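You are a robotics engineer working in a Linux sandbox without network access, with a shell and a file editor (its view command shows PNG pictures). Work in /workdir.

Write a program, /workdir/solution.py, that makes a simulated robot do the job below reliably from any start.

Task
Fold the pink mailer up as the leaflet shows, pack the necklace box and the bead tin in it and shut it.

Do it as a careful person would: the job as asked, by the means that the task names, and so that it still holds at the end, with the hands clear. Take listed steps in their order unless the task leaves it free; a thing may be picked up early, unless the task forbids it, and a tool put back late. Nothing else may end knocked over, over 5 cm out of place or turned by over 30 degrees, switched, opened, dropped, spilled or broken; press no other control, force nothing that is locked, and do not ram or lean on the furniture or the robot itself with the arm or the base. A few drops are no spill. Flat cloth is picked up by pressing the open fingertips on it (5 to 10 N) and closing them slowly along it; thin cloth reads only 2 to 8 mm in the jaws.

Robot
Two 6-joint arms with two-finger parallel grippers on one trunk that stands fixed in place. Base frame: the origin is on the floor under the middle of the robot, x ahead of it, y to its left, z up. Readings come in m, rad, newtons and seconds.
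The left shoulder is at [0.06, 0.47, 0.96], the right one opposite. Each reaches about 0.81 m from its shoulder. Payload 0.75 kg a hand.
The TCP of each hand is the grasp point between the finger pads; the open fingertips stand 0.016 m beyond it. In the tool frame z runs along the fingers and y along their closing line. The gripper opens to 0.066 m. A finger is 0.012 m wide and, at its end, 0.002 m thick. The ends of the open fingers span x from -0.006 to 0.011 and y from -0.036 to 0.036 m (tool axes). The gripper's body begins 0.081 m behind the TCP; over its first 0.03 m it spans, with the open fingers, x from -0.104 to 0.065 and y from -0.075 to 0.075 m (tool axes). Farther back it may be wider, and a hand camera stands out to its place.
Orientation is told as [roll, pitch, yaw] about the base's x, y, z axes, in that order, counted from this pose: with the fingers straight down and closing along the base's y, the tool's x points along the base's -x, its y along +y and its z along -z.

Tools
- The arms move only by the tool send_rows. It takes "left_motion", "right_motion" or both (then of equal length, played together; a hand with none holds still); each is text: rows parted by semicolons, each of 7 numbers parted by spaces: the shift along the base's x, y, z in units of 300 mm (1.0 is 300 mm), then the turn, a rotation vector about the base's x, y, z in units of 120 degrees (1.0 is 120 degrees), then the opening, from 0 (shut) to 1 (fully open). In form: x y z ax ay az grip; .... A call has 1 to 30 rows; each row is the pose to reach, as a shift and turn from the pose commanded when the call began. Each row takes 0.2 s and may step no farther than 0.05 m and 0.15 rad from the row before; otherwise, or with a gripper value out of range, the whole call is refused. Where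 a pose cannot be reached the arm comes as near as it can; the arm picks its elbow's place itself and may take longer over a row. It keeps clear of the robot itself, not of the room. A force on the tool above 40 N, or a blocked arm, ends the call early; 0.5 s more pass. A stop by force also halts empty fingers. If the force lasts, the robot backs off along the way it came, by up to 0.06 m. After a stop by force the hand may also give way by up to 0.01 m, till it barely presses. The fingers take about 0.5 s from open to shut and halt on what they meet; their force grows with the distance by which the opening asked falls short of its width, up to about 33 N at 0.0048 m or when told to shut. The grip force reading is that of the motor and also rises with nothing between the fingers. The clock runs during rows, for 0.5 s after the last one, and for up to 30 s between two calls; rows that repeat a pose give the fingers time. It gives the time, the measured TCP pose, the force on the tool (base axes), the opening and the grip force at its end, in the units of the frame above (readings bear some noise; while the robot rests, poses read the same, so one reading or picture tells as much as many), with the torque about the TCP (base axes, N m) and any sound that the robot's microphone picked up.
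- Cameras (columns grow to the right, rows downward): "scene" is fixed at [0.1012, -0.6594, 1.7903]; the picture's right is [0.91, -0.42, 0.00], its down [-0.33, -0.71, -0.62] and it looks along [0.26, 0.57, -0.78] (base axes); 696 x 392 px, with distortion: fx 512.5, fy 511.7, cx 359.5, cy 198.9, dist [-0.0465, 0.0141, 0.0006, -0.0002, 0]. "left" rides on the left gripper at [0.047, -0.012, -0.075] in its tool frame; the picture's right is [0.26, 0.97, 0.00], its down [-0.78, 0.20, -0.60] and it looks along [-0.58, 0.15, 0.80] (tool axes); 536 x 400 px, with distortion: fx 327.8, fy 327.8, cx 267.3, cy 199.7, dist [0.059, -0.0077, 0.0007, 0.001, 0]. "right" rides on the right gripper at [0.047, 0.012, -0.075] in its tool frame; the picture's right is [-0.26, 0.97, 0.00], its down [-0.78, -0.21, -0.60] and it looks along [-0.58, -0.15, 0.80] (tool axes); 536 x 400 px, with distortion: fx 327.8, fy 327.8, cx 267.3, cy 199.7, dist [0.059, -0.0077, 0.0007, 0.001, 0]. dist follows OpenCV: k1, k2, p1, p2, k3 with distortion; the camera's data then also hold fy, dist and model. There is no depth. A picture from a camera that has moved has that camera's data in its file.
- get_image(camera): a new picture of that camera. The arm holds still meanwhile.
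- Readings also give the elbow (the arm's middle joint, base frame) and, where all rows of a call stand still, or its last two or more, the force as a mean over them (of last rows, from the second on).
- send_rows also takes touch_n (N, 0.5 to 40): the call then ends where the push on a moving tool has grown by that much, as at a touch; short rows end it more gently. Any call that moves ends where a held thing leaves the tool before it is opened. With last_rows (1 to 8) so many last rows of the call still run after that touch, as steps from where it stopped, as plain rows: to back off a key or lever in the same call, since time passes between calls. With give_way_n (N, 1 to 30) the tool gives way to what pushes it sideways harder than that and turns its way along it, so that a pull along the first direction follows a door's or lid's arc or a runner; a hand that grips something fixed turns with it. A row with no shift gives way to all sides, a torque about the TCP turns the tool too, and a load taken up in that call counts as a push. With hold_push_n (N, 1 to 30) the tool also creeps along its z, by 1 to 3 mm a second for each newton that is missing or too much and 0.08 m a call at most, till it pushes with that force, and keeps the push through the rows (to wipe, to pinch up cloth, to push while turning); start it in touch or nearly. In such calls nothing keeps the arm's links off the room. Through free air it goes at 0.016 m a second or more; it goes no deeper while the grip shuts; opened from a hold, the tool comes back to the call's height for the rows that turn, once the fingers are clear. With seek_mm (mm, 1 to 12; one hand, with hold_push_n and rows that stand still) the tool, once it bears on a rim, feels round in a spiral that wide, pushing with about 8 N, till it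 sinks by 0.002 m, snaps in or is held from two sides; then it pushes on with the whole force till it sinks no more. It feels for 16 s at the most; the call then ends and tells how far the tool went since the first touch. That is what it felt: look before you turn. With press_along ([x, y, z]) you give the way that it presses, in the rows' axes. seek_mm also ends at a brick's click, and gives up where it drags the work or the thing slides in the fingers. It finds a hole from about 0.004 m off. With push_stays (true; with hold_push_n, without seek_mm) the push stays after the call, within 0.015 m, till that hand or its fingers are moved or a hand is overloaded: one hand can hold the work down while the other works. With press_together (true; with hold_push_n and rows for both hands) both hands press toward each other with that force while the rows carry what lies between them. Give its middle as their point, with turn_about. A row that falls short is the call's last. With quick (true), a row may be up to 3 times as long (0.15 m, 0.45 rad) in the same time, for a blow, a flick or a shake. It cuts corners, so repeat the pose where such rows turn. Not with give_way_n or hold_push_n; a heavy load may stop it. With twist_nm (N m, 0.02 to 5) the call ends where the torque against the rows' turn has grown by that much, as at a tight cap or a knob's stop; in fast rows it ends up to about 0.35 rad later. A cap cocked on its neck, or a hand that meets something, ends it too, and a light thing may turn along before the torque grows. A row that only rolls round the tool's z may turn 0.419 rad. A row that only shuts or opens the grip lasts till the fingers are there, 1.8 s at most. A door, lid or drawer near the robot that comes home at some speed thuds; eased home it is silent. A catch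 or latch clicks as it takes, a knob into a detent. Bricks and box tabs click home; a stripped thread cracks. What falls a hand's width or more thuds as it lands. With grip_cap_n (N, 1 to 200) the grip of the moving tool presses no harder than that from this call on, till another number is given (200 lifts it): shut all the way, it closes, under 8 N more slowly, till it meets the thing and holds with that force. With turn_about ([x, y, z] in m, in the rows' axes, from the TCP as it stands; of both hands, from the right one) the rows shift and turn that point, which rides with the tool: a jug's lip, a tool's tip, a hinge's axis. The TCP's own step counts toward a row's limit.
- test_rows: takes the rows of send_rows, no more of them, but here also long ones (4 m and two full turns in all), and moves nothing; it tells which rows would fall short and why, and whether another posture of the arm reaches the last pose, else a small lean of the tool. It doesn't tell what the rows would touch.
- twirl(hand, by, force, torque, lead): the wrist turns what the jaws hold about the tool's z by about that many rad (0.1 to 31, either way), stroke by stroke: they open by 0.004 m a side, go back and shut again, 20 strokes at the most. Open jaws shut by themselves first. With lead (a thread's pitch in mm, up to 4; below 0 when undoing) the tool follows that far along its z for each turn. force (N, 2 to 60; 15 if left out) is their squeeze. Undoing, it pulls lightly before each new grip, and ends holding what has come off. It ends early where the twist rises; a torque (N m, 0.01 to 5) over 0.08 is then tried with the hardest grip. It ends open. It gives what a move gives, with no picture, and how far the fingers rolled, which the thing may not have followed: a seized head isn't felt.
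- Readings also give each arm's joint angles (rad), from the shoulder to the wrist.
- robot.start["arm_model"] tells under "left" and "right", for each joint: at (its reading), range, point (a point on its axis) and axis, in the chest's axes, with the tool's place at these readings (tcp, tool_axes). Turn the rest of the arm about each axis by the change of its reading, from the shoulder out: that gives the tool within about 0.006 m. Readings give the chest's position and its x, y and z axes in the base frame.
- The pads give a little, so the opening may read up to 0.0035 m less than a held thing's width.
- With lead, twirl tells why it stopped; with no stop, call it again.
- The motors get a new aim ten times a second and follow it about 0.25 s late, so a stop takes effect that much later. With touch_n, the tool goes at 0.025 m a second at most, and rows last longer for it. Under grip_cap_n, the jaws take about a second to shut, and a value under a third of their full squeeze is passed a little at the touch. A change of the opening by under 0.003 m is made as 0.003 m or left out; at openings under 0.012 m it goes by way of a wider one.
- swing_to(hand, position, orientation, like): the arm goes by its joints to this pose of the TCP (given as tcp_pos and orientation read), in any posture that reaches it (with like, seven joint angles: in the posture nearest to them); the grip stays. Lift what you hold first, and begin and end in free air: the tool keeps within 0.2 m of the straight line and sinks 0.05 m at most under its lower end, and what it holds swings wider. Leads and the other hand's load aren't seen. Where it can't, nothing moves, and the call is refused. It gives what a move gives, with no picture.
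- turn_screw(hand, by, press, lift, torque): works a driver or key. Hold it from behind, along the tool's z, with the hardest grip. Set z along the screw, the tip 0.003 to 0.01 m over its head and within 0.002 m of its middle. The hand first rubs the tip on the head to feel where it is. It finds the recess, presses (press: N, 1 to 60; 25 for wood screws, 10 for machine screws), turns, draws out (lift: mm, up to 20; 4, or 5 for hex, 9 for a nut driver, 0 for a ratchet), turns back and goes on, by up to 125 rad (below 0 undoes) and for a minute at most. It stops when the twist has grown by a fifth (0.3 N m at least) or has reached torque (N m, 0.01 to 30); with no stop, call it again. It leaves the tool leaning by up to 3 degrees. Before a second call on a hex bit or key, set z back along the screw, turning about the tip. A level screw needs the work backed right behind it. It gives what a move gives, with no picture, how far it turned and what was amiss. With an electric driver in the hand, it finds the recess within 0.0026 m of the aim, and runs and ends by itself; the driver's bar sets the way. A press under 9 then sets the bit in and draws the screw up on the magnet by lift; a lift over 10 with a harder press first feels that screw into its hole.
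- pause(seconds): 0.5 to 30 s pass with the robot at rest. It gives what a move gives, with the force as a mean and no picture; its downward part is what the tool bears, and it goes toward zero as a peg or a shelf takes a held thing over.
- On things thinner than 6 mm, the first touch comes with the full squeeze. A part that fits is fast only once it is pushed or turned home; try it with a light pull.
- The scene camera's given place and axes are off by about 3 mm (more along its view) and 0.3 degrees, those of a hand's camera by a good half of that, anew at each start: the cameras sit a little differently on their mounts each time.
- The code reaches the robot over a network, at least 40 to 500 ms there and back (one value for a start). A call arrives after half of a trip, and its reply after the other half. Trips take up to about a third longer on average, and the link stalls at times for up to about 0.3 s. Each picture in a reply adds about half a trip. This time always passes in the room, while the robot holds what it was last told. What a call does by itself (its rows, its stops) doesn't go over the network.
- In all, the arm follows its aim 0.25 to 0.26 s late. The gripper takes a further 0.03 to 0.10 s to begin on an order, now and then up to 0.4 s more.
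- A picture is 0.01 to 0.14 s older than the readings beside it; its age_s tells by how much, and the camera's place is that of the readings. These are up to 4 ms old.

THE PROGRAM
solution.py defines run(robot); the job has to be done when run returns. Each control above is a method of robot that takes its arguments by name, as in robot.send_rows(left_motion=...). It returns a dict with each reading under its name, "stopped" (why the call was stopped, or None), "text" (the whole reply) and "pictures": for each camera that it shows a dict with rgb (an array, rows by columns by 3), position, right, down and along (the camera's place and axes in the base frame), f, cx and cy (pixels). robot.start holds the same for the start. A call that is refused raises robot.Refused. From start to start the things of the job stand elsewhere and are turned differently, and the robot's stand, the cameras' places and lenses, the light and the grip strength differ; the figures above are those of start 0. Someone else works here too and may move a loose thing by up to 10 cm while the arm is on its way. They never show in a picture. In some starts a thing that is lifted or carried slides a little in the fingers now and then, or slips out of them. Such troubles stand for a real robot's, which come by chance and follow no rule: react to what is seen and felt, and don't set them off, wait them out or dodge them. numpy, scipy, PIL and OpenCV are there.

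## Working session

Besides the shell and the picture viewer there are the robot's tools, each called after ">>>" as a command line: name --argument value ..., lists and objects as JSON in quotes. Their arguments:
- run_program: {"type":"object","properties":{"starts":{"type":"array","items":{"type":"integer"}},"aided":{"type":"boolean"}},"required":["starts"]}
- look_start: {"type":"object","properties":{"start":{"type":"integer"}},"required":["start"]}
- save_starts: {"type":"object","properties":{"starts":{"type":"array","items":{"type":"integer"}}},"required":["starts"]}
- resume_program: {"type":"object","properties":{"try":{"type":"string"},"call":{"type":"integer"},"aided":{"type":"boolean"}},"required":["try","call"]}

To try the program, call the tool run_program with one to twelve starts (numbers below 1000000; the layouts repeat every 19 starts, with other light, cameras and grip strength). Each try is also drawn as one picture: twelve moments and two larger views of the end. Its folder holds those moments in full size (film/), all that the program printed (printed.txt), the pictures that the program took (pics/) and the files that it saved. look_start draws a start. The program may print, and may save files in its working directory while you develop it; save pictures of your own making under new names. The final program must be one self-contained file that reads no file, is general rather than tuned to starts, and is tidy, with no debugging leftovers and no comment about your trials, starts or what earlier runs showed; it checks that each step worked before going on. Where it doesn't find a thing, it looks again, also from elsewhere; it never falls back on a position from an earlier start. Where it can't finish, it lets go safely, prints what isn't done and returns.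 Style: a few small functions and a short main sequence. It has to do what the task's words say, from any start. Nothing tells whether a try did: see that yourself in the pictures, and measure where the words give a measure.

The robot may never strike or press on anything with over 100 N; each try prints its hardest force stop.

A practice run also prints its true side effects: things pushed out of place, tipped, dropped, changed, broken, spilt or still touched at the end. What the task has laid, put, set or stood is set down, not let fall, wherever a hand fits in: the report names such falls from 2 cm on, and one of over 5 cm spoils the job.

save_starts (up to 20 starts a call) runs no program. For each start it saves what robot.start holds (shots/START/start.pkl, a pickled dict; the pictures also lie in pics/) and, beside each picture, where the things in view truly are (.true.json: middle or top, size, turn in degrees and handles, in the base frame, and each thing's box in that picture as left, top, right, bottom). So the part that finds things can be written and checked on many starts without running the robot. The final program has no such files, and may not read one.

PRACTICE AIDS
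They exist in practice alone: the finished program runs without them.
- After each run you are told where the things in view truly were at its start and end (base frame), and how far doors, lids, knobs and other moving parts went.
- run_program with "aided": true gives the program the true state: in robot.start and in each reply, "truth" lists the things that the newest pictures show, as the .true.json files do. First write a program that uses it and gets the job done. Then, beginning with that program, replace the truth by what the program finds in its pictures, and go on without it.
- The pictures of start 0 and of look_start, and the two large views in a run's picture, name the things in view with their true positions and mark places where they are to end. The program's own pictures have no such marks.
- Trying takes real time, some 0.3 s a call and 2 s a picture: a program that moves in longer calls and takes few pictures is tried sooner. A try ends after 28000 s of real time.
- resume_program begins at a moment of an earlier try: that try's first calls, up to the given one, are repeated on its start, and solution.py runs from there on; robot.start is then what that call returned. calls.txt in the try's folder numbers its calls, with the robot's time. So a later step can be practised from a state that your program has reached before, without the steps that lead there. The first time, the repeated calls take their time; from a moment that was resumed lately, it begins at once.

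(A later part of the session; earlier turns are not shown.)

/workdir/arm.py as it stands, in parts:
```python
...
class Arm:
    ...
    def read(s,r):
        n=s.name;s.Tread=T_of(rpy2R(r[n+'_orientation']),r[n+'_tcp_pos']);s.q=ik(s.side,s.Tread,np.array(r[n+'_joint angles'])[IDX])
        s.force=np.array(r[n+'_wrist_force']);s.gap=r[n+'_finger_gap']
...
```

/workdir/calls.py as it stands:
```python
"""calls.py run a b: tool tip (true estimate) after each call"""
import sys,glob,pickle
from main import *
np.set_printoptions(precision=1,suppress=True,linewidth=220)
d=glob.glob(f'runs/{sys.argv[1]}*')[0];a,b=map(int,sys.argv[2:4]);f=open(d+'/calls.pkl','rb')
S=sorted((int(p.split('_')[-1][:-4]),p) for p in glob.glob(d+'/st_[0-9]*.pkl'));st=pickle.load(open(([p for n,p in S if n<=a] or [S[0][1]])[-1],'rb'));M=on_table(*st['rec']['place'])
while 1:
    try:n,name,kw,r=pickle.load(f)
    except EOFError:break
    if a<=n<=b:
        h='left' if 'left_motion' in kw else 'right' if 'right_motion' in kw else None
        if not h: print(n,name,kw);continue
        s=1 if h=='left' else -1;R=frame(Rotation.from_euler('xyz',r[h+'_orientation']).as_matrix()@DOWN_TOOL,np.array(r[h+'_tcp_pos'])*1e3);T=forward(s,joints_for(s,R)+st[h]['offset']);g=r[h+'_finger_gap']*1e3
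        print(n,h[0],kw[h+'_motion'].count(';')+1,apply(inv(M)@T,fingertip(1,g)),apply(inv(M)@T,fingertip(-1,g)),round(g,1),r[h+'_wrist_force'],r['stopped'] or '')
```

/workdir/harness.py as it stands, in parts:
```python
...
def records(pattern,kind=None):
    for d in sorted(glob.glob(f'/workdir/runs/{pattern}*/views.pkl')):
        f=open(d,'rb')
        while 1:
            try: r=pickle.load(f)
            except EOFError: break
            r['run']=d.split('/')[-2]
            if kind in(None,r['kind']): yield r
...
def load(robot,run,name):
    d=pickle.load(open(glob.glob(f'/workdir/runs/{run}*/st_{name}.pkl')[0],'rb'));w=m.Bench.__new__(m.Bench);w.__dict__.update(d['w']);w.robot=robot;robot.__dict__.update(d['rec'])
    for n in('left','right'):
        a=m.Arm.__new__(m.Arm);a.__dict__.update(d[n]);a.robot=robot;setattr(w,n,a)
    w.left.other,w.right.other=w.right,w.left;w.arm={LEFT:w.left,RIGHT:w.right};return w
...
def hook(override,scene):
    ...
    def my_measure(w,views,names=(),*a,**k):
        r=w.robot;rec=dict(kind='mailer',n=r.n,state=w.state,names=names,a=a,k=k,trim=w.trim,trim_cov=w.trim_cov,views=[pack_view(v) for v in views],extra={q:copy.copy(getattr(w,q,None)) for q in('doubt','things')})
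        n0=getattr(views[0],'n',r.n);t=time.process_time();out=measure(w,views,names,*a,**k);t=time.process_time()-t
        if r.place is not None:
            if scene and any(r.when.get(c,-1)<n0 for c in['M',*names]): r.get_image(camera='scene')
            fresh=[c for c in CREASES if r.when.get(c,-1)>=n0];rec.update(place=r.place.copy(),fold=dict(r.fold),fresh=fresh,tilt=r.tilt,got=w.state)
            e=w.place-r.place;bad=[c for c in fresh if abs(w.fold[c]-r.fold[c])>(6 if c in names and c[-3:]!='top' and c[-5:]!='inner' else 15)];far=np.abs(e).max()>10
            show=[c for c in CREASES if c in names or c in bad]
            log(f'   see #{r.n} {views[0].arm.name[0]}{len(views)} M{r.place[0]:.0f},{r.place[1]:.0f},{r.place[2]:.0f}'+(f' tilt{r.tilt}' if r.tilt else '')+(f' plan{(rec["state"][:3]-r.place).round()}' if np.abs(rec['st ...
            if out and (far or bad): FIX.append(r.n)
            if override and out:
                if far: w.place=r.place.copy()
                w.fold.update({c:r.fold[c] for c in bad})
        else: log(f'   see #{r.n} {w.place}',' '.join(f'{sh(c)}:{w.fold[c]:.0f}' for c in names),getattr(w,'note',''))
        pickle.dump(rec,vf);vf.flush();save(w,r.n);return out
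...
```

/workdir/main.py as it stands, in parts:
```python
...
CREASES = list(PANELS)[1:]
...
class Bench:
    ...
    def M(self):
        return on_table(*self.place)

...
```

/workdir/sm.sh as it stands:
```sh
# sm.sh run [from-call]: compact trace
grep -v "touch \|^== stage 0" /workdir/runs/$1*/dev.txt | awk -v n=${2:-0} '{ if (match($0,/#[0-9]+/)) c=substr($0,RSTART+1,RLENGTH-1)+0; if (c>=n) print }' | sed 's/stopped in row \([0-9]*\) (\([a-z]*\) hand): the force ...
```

```bash
cd /workdir && sed -i 's#/workdir/runs/$1\*/dev.txt#/workdir/runs/$1/dev.txt#' sm.sh && sed -i 's#glob.glob(f.runs/{sys.argv\[1\]}\*.)\[0\]#sorted(glob.glob(f"runs/{sys.argv[1]}*"))[0]#' calls.py && python3 - <<'EOF'
p='/workdir/harness.py';s=open(p).read()
s=s.replace("show=[c for c in CREASES if c in names or c in bad]","show=[c for c in CREASES if c in names and len(names)<9 or c in bad]")
s=s.replace("for d in sorted(glob.glob(f'/workdir/runs/{pattern}*/views.pkl')):","for d in sorted(glob.glob(f'/workdir/runs/{pattern}/views.pkl') or glob.glob(f'/workdir/runs/{pattern}*/views.pkl')):")
s=s.replace("glob.glob(f'/workdir/runs/{run}*/st_{name}.pkl')[0]","sorted(glob.glob(f'/workdir/runs/{run}*/st_{name}.pkl'),key=len)[0]")
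open(p,'w').write(s)
p='/workdir/calls.py';s=open(p).read()
s=s.replace('sorted(glob.glob(f"runs/{sys.argv[1]}*"))[0]','sorted(glob.glob(f"runs/{sys.argv[1]}*"),key=len)[0]')
s=s.replace("r['stopped'] or '')","(r['stopped'] or '')[:30],'z',(M[:3,:3].T@T[:3,2]*10).round())")
open(p,'w').write(s)
EOF
python3 calls.py 062_start1 297 312; python3 calls.py 062_start1 334 350
```

```text
297 get_image {'camera': 'left'}
298 l 30 [-120.1  151.   179.5] [-120.1  151.   179.5] 0.0 [6.7, 0.1, -1.2]  z [-1. -5. -9.]
299 l 30 [-88.3 188.9 116.2] [-88.3 188.9 116.2] 0.0 [0.9, 3.1, 4.3]  z [ 4. -7. -5.]
300 l 2 [-98.7 168.4  67.4] [-98.7 168.4  67.4] 0.0 [2.4, 1.9, 3.4]  z [ 4. -7. -6.]
301 l 2 [-80.7 138.4  39.2] [-80.7 138.4  39.2] 0.0 [-2.9, -0.5, 4.9]  z [ 4. -7. -6.]
302 l 1 [-78.  138.   40.6] [-78.  138.   40.6] 0.0 [-1.8, 1.2, -4.1]  z [ 4. -7. -6.]
303 l 1 [-79.1 136.9  40.4] [-79.1 136.9  40.4] 0.0 [1.1, 0.9, 0.2]  z [ 4. -7. -6.]
304 l 11 [-27.7 116.4  39. ] [-27.7 116.4  39. ] 0.0 [-7.4, 3.4, 5.1]  z [ 4. -7. -6.]
305 l 14 [-39.7  60.2  41.7] [-39.7  60.2  41.7] 0.0 [7.6, 1.6, -5.9]  z [-2. -8. -6.]
306 pause {'seconds': 12}
307 l 21 [-50.5 161.7  72.9] [-50.5 161.7  72.9] 0.0 [4.0, -0.2, -4.3]  z [ 4. -7. -6.]
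308 l 20 [-22.1 127.3 153. ] [ 13.8 168.4 116.1] 65.9 [2.3, 0.4, 3.6]  z [ 3. -8. -6.]
309 l 1 [-22.8 128.9 150.8] [ 12.8 170.3 114. ] 65.9 [1.7, 0.9, 2.5]  z [ 3. -8. -6.]
310 l 1 [-23.3 131.  150.4] [ 12.1 172.5 113.4] 65.9 [-6.2, -1.3, 1.6]  z [ 3. -8. -6.]
311 get_image {'camera': 'left'}
312 l 22 [-119.    52.7  155.3] [-85.    0.9 178. ] 65.9 [2.8, -0.8, -2.4]  z [ 2. -3. -9.]
334 get_image {'camera': 'left'}
335 l 18 [ 99.7 151.   81.4] [ 99.7 151.   81.4] 0.0 [1.2, 1.2, 1.7]  z [ -2.  -1. -10.]
336 l 1 [ 96.6 142.9  75.5] [ 96.6 142.9  75.5] 0.0 [13.1, -2.1, -2.0]  z [ -2.  -1. -10.]
337 l 1 [ 97.5 141.   79.9] [ 97.5 141.   79.9] 0.0 [-3.7, 0.2, -3.5]  z [ -2.  -1. -10.]
338 l 1 [ 96.5 144.8  77.2] [ 96.5 144.8  77.2] 0.0 [14.8, -2.7, -2.2]  z [ -2.  -1. -10.]
339 l 2 [ 97.8 144.6  49.4] [ 97.8 144.6  49.4] 0.0 [12.6, 1.1, 9.0]  z [ -1.  -1. -10.]
340 l 1 [ 91.7 150.5  39.9] [ 91.7 150.5  39.9] 0.0 [8.2, 4.1, 11.3]  z [ -2.  -1. -10.]
341 l 1 [ 92.5 150.9  39. ] [ 92.5 150.9  39. ] 0.0 [0.5, 7.3, 12.1]  z [ -2.  -1. -10.]
342 l 1 [ 92.7 151.1  37.7] [ 92.7 151.1  37.7] 0.0 [14.5, 7.8, 13.9]  z [ -2.  -1. -10.]
343 l 18 [ 27.2 110.1  43.4] [ 27.2 110.1  43.4] 0.0 [8.8, 5.1, 0.0]  z [ 2. -8. -6.]
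344 l 12 [47.3 82.8 39.3] [47.3 82.8 39.3] 0.0 [-8.6, 18.1, 11.3]  z [ 4. -7. -6.]
345 pause {'seconds': 12}
346 l 20 [ 36.3 157.7  68.4] [ 36.3 157.7  68.4] 0.0 [-0.8, -0.7, -5.8]  z [-0. -8. -6.]
347 l 30 [-26.6  36.9 241.6] [ 23.1  -6.  242.3] 65.6 [0.2, -0.5, -4.3]  z [-2. -3. -9.]
348 l 7 [-26.   13.6 250.4] [  2.3 -45.5 253.7] 65.6 [1.5, -0.5, -3.7]  z [ -2.  -1. -10.]
349 l 1 [-22.8  21.1 256.6] [  6.9 -37.3 260.3] 65.6 [4.0, -2.3, -3.0]  z [ -2.  -1. -10.]
350 l 1 [-22.1  23.3 258.8] [  8.  -34.8 262.8] 65.6 [-3.6, 1.1, -3.6]  z [ -2.  -2. -10.]
```

```bash
cd /workdir && wc -l src/*.py && ls
```

```text
  346 src/p1_arm.py
   93 src/p2_model.py
  328 src/p3_sight.py
  187 src/p4_bench.py
  601 src/p5_work.py
   95 src/p6_main.py
 1650 total
__pycache__
arm.py
build.sh
calls.py
card.py
core.py
crop.py
dev.py
dry.py
ex.py
flatfit.py
go.sh
harness.py
kin.py
lab.py
lay.py
main.py
mont.py
old
ops.py
ov.py
ovb.py
pics
pics.py
plan.py
rect.py
runs
shots
show.sh
sm.sh
solution.py
src
srch.py
st
start0
t.py
t2.py
t3.py
t4.py
t5.py
t6.py
t7.py
t8.py
top.py
v
vb.py
vb0.py
x
```

```bash
cd /workdir && cat src/p1_arm.py src/p2_model.py
```

```text
"""Folds a roll-end mailer from its flat blank, packs the necklace box and the bead tin, and shuts it.

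Lengths are in mm and forces in N. Joint angles are in rad, all other angles in degrees.
"""
import re
from itertools import product, repeat as repeated

import cv2
import numpy as np
from scipy.spatial.transform import Rotation


class Unfinished(Exception):
    """A step could not be done."""


# ------------------------------------------------------------------ geometry

TABLE = 740.0
ALONG, ACROSS, UP = np.eye(3)
DOWN_TOOL = np.diag([-1.0, 1.0, -1.0])


def unit(v):
    return np.asarray(v, float) / np.linalg.norm(v)


def rot(vec):
    return cv2.Rodrigues(np.asarray(vec, float))[0]


def turn(axis, deg):
    return rot(np.radians(deg) * unit(axis))


def turn_between(A, B):
    return Rotation.from_matrix(B[:3, :3] @ A[:3, :3].T).as_rotvec()


def frame(R=np.eye(3), p=(0, 0, 0)):
    T = np.zeros(R.shape[:-2] + (4, 4))
    T[..., :3, :3], T[..., :3, 3], T[..., 3, 3] = R, p, 1
    return T


def on_table(x, y, yaw, height=0):
    return frame(turn(UP, yaw), (x, y, TABLE + height))


def inv(T):
    return np.linalg.inv(T)


def apply(T, P):
    """Moves points by a pose, or by each of a stack of poses."""
    P = np.asarray(P, float)
    return P @ np.swapaxes(T[..., :3, :3], -1, -2) + (T[..., :3, 3] if P.ndim == 1 else T[..., None, :3, 3])


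def shifted(T, by):
    return frame(p=by) @ T


def backed(T, by):
    return T @ frame(p=(0, 0, -by))


def blend(A, B, t):
    return frame(rot(t * turn_between(A, B)) @ A[:3, :3], A[:3, 3] + t * (B[:3, 3] - A[:3, 3]))


def lean(azimuth, tilt, roll=0):
    """Fingers point down, leaning by tilt towards azimuth. At roll 0 they close level, the camera underneath."""
    return turn(UP, azimuth) @ turn(ACROSS, -tilt) @ turn(UP, roll) @ DOWN_TOOL


def placed(R, point, local):
    """The pose of orientation R that puts its point `local` at `point`."""
    return frame(R, np.asarray(point, float) - R @ np.asarray(local, float))


def lattice(low, high, n):
    return np.array(list(product(*np.linspace(low, high, n).T)))


LEANS = np.array([lean(az, tilt, roll - az)
                  for tilt in (12, 24, 34, 44, 54) for az in range(-180, 180, 15) for roll in range(-180, 180, 20)])


# ------------------------------------------------------------------ the arms

UPPER_ARM, FOREARM, HAND, JAWS = np.array([59.6, 0.0, 300.0]), 300.0, 199.8, 66.0
UPPER_LEN, UPPER_SKEW = np.linalg.norm(UPPER_ARM), np.arctan2(59.6, 300.0)
Q_LOW = np.array([-2.95, -1.75, UPPER_SKEW + 0.25, -2.95, 0.1, -2.9])
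Q_HIGH = np.array([2.95, 1.18, 3.0, 2.95, 2.1, 2.9])
STIFFNESS = np.array([80, 280, 220, 60, 40, 12.0]) * 1e3
FRICTION = np.array([0.0045, 0.011, 0.006, 0.003, 0.002, 0.004])
TIP = np.array([4.0, 0.0, 15.0])
# Behind the fingers the hand is made of boxes (tool frame): rail, two cameras, wrist.
BODY = np.array([[(-35, -75, -105), (22, 75, -81)], [(-105, -23, -140), (-30, 23, -90)],
                 [(30, -26, -100), (65, 26, -68)], [(-32, -35, -230), (32, 35, -100)]])
BODY_CORNERS = np.vstack([lattice(*box, 2) for box in BODY])
# The hands work between the robot's own stand and the back of the table.
STAND_X, STAND_Z, BACK_X, BACK_Z = 180.0, 842.0, 640.0, 1010.0
STAND_EDGE = np.array([(STAND_X, y, STAND_Z) for y in range(-500, 600, 18)])


def fingertip(side, gap=JAWS):
    return TIP + side * gap / 2 * ACROSS


def finger_points(side, gap):
    """Points all over one finger, which thickens towards its root."""
    return np.array([(x, side * (gap / 2 + y), 15 - k) for k in range(0, 91, 15) for c in [min(k, 57)]
                     for x in (-1 - 0.4 * c, 9 + 0.23 * c) for y in (0, 2 + 0.48 * c)])


def shoulder(side):
    return np.array([60.0, 470.0 * side, 960.0])


def forward(side, q):
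    upper = rot(-side * q[0] * UP) @ rot(q[1] * ACROSS)
    fore = upper @ rot(q[2] * ACROSS)
    R = fore @ rot(-side * q[3] * UP) @ rot(q[4] * ACROSS) @ rot(-side * q[5] * UP)
    return frame(R, shoulder(side) + upper @ UPPER_ARM + fore[:, 2] * FOREARM + R[:, 2] * HAND)


def joints_for(side, T):
    """The joint angles for a pose, or for a stack of poses. Out of reach, the elbow angle turns negative."""
    x, y, z = np.moveaxis(T[..., :3, 3] - T[..., :3, 2] * HAND - shoulder(side), -1, 0)
    waist = np.arctan2(y, x)
    c = (x * x + y * y + z * z - UPPER_LEN ** 2 - FOREARM ** 2) / (2 * UPPER_LEN * FOREARM)
    bend = np.arccos(np.clip(c, -1, 1))
    lift = np.arctan2(np.hypot(x, y), z) - np.arctan2(FOREARM * np.sin(bend), UPPER_LEN + FOREARM * np.cos(bend))
    fore = Rotation.from_euler("ZY", np.stack([waist, lift + bend], -1).reshape(-1, 2)).inv().as_matrix()
    W = fore.reshape(T[..., :3, :3].shape) @ T[..., :3, :3]
    return np.stack([-side * waist, lift - UPPER_SKEW, bend + UPPER_SKEW - 5 * np.maximum(c - 1, 0),
                     -side * np.arctan2(W[..., 1, 2], W[..., 0, 2]), np.arccos(np.clip(W[..., 2, 2], -1, 1)),
                     -side * np.arctan2(W[..., 2, 1], -W[..., 2, 0])], -1)


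def slack(q):
    return np.minimum(q - Q_LOW, Q_HIGH - q).min(-1)


def sag(q):
    fore = FOREARM * np.sin(q[1] + q[2])
    return np.array([0, 42e-6 * (UPPER_LEN * np.sin(q[1] + UPPER_SKEW) + fore), 36e-6 * fore, 0, 0, 0])


def tool_axes(T, points):
    return np.moveaxis(apply(inv(T), points).astype(np.float32), -1, 0)


def finger_room(T, points, gap=0):
    """How far the fingers keep from the points."""
    x, y, z = tool_axes(T, points)
    k = np.clip(15 - z, 0, 57)
    return np.max([np.abs(y) - gap / 2 - 2 - 0.46 * k, x - 9 - 0.21 * k, -1 - 0.37 * k - x, z - 15, -81 - z], 0).min(-1)


def body_room(T, points):
    """How far the rest of the hand keeps from the points, the table and the ends of the work space."""
    P = tool_axes(T, np.vstack([points, STAND_EDGE]))
    rooms = [np.max([np.maximum(a - p, p - b) for p, a, b in zip(P, *box.tolist())], 0).min(-1) for box in BODY]
    x, _, z = np.moveaxis(apply(T, BODY_CORNERS), -1, 0)
    walls = np.min([z - TABLE, np.maximum(x - STAND_X, z - STAND_Z), np.maximum(BACK_X - x, z - BACK_Z)], 0)
    return np.min(rooms + [walls.min(-1)], 0)


def clearance(T, points, gap):
    return np.min([finger_room(T, points, gap), body_room(T, points), T[..., 2, 3] - TABLE - 15], 0)


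def short(have, want):
    return np.maximum(0, want - have)


def strain(side, T, points, gap=0):
    """The cost of poses: it grows as the joints near their limits and the hand nears the points."""
    s, b = slack(joints_for(side, T)), body_room(T, points)
    return (300 * short(s, 0.3) ** 2 + 1000 * short(s, 0.05) + short(b, 25) ** 2 / 40 + 5 * short(b, 6)
            + short(finger_room(T, points, gap), 8) ** 2 / 8)


class Arm:
    """One arm, steered by where its tool truly is: joint offsets, sag and friction are made up for."""

    def __init__(self, robot, name):
        self.robot, self.name, self.side = robot, name, 1 if name == "left" else -1
        self.offset, self.drag, self.load = np.zeros((3, 6))
        self.lag = np.stack([np.zeros(6), FRICTION], 1)  # per joint: steady droop, friction
        self.lag_cov = np.array([np.diag([0.005, 0.3 * f]) ** 2 for f in FRICTION])
        self.grip, self.push, self.contact, self.clicks, self.other = 1.0, np.zeros(3), TIP, 0, None
        self.take(robot.start)
        self.resync()
        self.mount = inv(self.read) @ camera_pose(robot.start["pictures"][name])

    def take(self, reply):
        R = Rotation.from_euler("xyz", reply[self.name + "_orientation"]).as_matrix() @ DOWN_TOOL
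        self.read = frame(R, np.array(reply[self.name + "_tcp_pos"]) * 1e3)
        q, fine = np.delete(reply[self.name + "_joint angles"], 2), joints_for(self.side, self.read)
        self.q = (q + fine) / 2 if np.abs(fine - q).max() < 0.01 else q
        self.elbow, self.gap = np.array(reply[self.name + "_elbow"]) * 1e3, reply[self.name + "_finger_gap"] * 1e3

    def resync(self):
        self.sent, self.aim, self.q_aim = self.read, self.pose(), self.q + self.offset

    def set_offset(self, offset):
        self.q_aim = self.q_aim + offset - self.offset
        self.offset, self.aim = offset, forward(self.side, self.q_aim)

    def pose(self):
        return forward(self.side, self.q + self.offset)

    def tip(self):
        return apply(self.pose(), self.contact)

    def parts(self):
        """Clouds of points, each of which fills a convex part of the hand or the forearm."""
        T = self.pose()
        spine = np.linspace(backed(T, HAND)[:3, 3], self.elbow, 8)
        hand = [lattice(*box, 4) for box in BODY] + [finger_points(side, self.gap) for side in (1, -1)]
        return [apply(T, P) for P in hand] + [(spine[:, None] + lattice([-32] * 3, [32] * 3, 2)).reshape(-1, 3)]

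    def jacobian(self, q):
        here, *moved = [apply(forward(self.side, q + step), self.contact) for step in np.eye(7, 6, -1) * 1e-6]
        return (moved - here) / 1e-6

    def command(self, T, push):
        """The pose to ask for, so that the tool gets to T and pushes with that force."""
        q = joints_for(self.side, T)
        load = self.jacobian(q) @ push / STIFFNESS if push.any() else np.zeros(6)
        self.drag = np.clip(self.drag + (q + load - self.q_aim - self.load) / 0.0015, -1, 1)
        self.q_aim, self.load, self.aim, self.push = q, load, T, push
        return forward(self.side, q - self.offset - sag(q) + self.lag[:, 0] + self.drag * self.lag[:, 1] + load)

    def commands(self, way, step, swing):
        """Cuts waypoints, each a pose or (pose, grip, push), into pairs of pose and grip."""
        for point in way:
            A, g0, f0 = self.aim, self.grip, self.push
            B, g, f = (point + (None,))[:3] if isinstance(point, tuple) else (point, None, None)
            g, f = g0 if g is None else g, f0 if f is None else np.array(f, float)
            n = max(np.linalg.norm(B[:3, 3] - A[:3, 3]) / step, np.linalg.norm(f - f0) / 3,
                    np.degrees(np.linalg.norm(turn_between(A, B))) / swing, 1)
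            for t in np.linspace(0, 1, int(np.ceil(n - 1e-6)) + 1)[1:]:
                self.grip = g0 + (g - g0) * t
                yield self.command(blend(A, B, t), f0 + (f - f0) * t), self.grip

    def send(self, todo, **options):
        """Takes one call's worth of rows from the list and plays them."""
        start, rows = self.sent, []
        while todo and len(rows) < 30:
            T, grip = todo[0]
            n = max(np.linalg.norm(T[:3, 3] - self.sent[:3, 3]) / 46, np.linalg.norm(turn_between(self.sent, T)) / 0.14)
            self.sent = blend(self.sent, T, 1 / np.ceil(n)) if n > 1 else todo.pop(0)[0]
            rows.append((self.sent, grip))
        numbers = [[*(T[:3, 3] - start[:3, 3]) / 300, *turn_between(start, T) / np.radians(120), g] for T, g in rows]
        text = ";".join(" ".join(f"{x:.5f}" for x in row) for row in numbers)
        reply = self.robot.send_rows(**{self.name + "_motion": text}, **options)
        self.take(reply)
        self.clicks += reply["text"].count("click")
        return reply, rows

    def wait(self, seconds):
        self.clicks += self.robot.pause(seconds=seconds)["text"].count("click")

    def go(self, *way, step=30, swing=6, **options):
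        """Follows the waypoints and tells whether it got through. Card that springs off the fingers is no stop."""
        todo = list(self.commands(way, step, swing))
        while todo:
            reply, rows = self.send(todo, **options)
            if reply["stopped"]:
                self.other.push_again(reply)
            if "left the tool" in reply["text"]:
                self.sent, row = self.read, re.search(r"in row (\d+)", reply["text"])
                todo[:0] = rows[int(row[1]) - 1 if row else -1:]
            elif reply["stopped"] or "out of reach" in reply["text"]:
                self.resync()
                return False
        return True

    def push_again(self, reply):
        """A stop of either arm ends the push of both: takes it up again."""
        self.take(reply)
        self.sent = self.read
        if self.push.any():
            self.send([(self.command(self.aim, self.push), self.grip)])

    def learn_lag(self):
        miss = np.clip(self.q_aim - self.offset - self.q, -0.02, 0.02)
        for j in np.flatnonzero(np.abs(self.drag) == 1):
            h, P = np.array([1.0, self.drag[j]]), self.lag_cov[j] + np.diag([0.002 ** 2, 0.0003 ** 2])
            gain = P @ h / (h @ P @ h + 0.0015 ** 2)
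            self.lag[j] += gain * miss[j]
            self.lag_cov[j] = P - np.outer(gain, h @ P)

    def reach(self, *way, within=1.2, **options):
        """Goes through free air, then corrects until the contact point is where it should be."""
        through = self.go(*way, **options)
        for _ in range(3 * through):
            self.learn_lag()
            if np.linalg.norm(self.tip() - apply(self.aim, self.contact)) < within:
                break
            self.q_aim = self.q + self.offset
            self.go(self.aim)
        return through

    def bear(self, force):
        """From a touch: stays where it has got to and presses down with this force."""
        self.aim = shifted(self.aim, UP * (self.tip() - apply(self.aim, self.contact)))
        self.q_aim = joints_for(self.side, self.aim)
        self.go((self.aim, None, -force * UP))

    def set_grip(self, grip, **options):
        self.go((self.aim, grip), **options)

    def let_go(self, grip=None, by=70):
        """Ends the push, opens the jaws and draws the fingers straight back."""
        self.go((self.aim, grip, (0, 0, 0)), grip_cap_n=200)
        self.go(backed(self.aim, by), step=15)

    def swing_to(self, T):
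        self.sent = self.command(T, np.zeros(3))
        angles = Rotation.from_matrix(self.sent[:3, :3] @ DOWN_TOOL).as_euler("xyz")
        self.take(self.robot.swing_to(hand=self.name, position=(self.sent[:3, 3] / 1e3).tolist(), orientation=angles.tolist(),
                                      like=np.insert(self.q_aim - self.offset, 2, 0).tolist()))

    def route(self, T, points):
        """The way to a pose, straight in the joints between two raised postures, that keeps best clear of the points."""
        def raised(q):
            A, (back, up) = forward(self.side, q), np.array([(70, 0), (0, 70), (90, 90), (0, 170), (120, 220)]).T
            poses = np.array([shifted(backed(A, b), u * UP) for b, u in zip(back, up)])
            return [q, *np.clip(joints_for(self.side, poses), Q_LOW + (0, 0, 0.3, 0, 0.2, 0), Q_HIGH)]

        def leg(a, b):
            return [forward(self.side, q) for q in np.linspace(a, b, int(np.abs(b - a).max() / 0.09) + 2)[1:]]

        def cost(a, b):
            return (1 + short(clearance(np.array(leg(a, b)), points, self.gap), 50) ** 2 / 20).sum()

        start, goal = self.q_aim, joints_for(self.side, T)
        outs, ins = [(cost(start, q), q) for q in raised(start)], [(cost(q, goal), q) for q in raised(goal)]
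        _, a, b = min(((c + cost(a, b) + d, a, b) for c, a in outs for d, b in ins), key=lambda way: way[0])
        return leg(start, a) + leg(a, b) + leg(b, goal)


# ------------------------------------------------------------------ the mailer and the things to pack
# The mailer's frame lies on the table under the middle of its base: u towards the lid, v to the left.

CARD = 2.8
BACK, FRONT, LEFT, RIGHT = 1, -1, 1, -1
WALL, HAND_NAME = {BACK: "back", FRONT: "front"}, {LEFT: "left", RIGHT: "right"}


def part(kind, side):
    return f"{HAND_NAME[side]}_{kind}"


def ear_of(end, side):
    return part(WALL[end] + "_ear", side)


def both_sides(half):
    return half + [(u, -v) for u, v in half[::-1]]


def both_ends(half):
    return half + [(-u, v) for u, v in half[::-1]]


def side_panels(side):
    def mirrored(outline, end=1):
        return [(u * end, v * side) for u, v in outline]

    ear = [(63.5, 95), (63.5, 152), (106, 152), (121.1, 127), (121.2, 95)]
    wing = [(126, 86.7), (129, 98.6), (134.5, 109), (144.2, 118.8), (158.3, 130.6), (178, 141), (217, 141), (236, 86.7)]
    inner = both_ends([(58, 168.2), (55, 229), (44, 229), (43, 231.3), (22, 231.3), (21, 229)])
    rows = [("front_ear", "front", mirrored(ear, FRONT)), ("back_ear", "back", mirrored(ear)),
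            ("outer", "base", mirrored(both_ends([(62.3, 98.4), (62.3, 161.5)]))),
            ("top", part("outer", side), mirrored(both_ends([(58.2, 161.3), (58.2, 168.2)]))),
            ("inner", part("top", side), mirrored(inner)), ("wing", "lid", mirrored(wing))]
    return {part(kind, side): (parent, (0, side), outline) for kind, parent, outline in rows}


# name: (parent, direction away from the crease, outline, which begins on the crease)
PANELS = {
    "base": (None, (1, 0), both_sides([(61.5, 98.4), (-61.5, 98.4)])),
    "front": ("base", (-1, 0), both_sides([(-61.5, 95), (-124, 95), (-124, 11), (-117, 8), (-113.5, 3)])),
    "back": ("base", (1, 0), both_sides([(61.5, 95), (124.3, 95)])),
    "lid": ("back", (1, 0), both_sides([(124.3, 86.7), (244, 86.7)])),
    "flap": ("lid", (1, 0), both_sides([(244, 83), (281, 82), (291, 79), (298, 72), (301, 62)])),
    **side_panels(LEFT), **side_panels(RIGHT),
}
CREASES = list(PANELS)[1:]
SLOTS = [[(a, s * 88.8), (b, s * 88.8), (b, s * 93.8), (a, s * 93.8)] for s in (1, -1) for a, b in ((20, 45), (-45, -20))]
BOX, TIN, BOARD = "necklace box", "bead tin", "board"
SIZE = {BOX: (95, 50, 20), TIN: (52, 52, 18), BOARD: (200, 140, 8)}


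def panel_frames(fold):
    """For each panel, the motion from the flat blank to its folded place."""
    F = {"base": np.eye(4)}
    for name in CREASES:
        parent, (du, dv), outline = PANELS[name]
        hinge = (*outline[0], CARD / 2)
        F[name] = F[parent] @ placed(rot(np.radians(fold.get(name, 0.0)) * np.array([dv, -du, 0])), hinge, hinge)
    return F


def rim_points(outline, step):
    P = np.array(outline, float)
    return np.vstack([np.linspace(a, b, int(np.linalg.norm(b - a) / step) + 1, endpoint=False)
                      for a, b in zip(P, np.roll(P, -1, 0))])


def panel_points(name, step, height=CARD / 2):
    P = np.array(PANELS[name][2], np.float32)
    grid = product(*[np.arange(a, b, step).tolist() for a, b in zip(P.min(0), P.max(0))])
    inside = [g for g in grid if cv2.pointPolygonTest(P, g, False) > 0]
    return np.insert(np.vstack(inside + [rim_points(P, step)]), 2, height, 1)


PANEL_POINTS = {name: panel_points(name, 14) for name in PANELS}


def mailer_points(fold, skip=()):
    return np.vstack([apply(F, PANEL_POINTS[name]) for name, F in panel_frames(fold).items() if name not in skip])


def thing_points(name, T):
    a, b, height = SIZE[name]
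    return apply(T, [(x, y, height) for x, y in lattice((-a / 2, -b / 2), (a / 2, b / 2), a // 25 + 2)])


def strip_fold(side, outer, top):
    """The three panels of a side wall; the narrow top and the inner wall bend alike."""
    return {part("outer", side): outer, part("top", side): top, part("inner", side): top}
```

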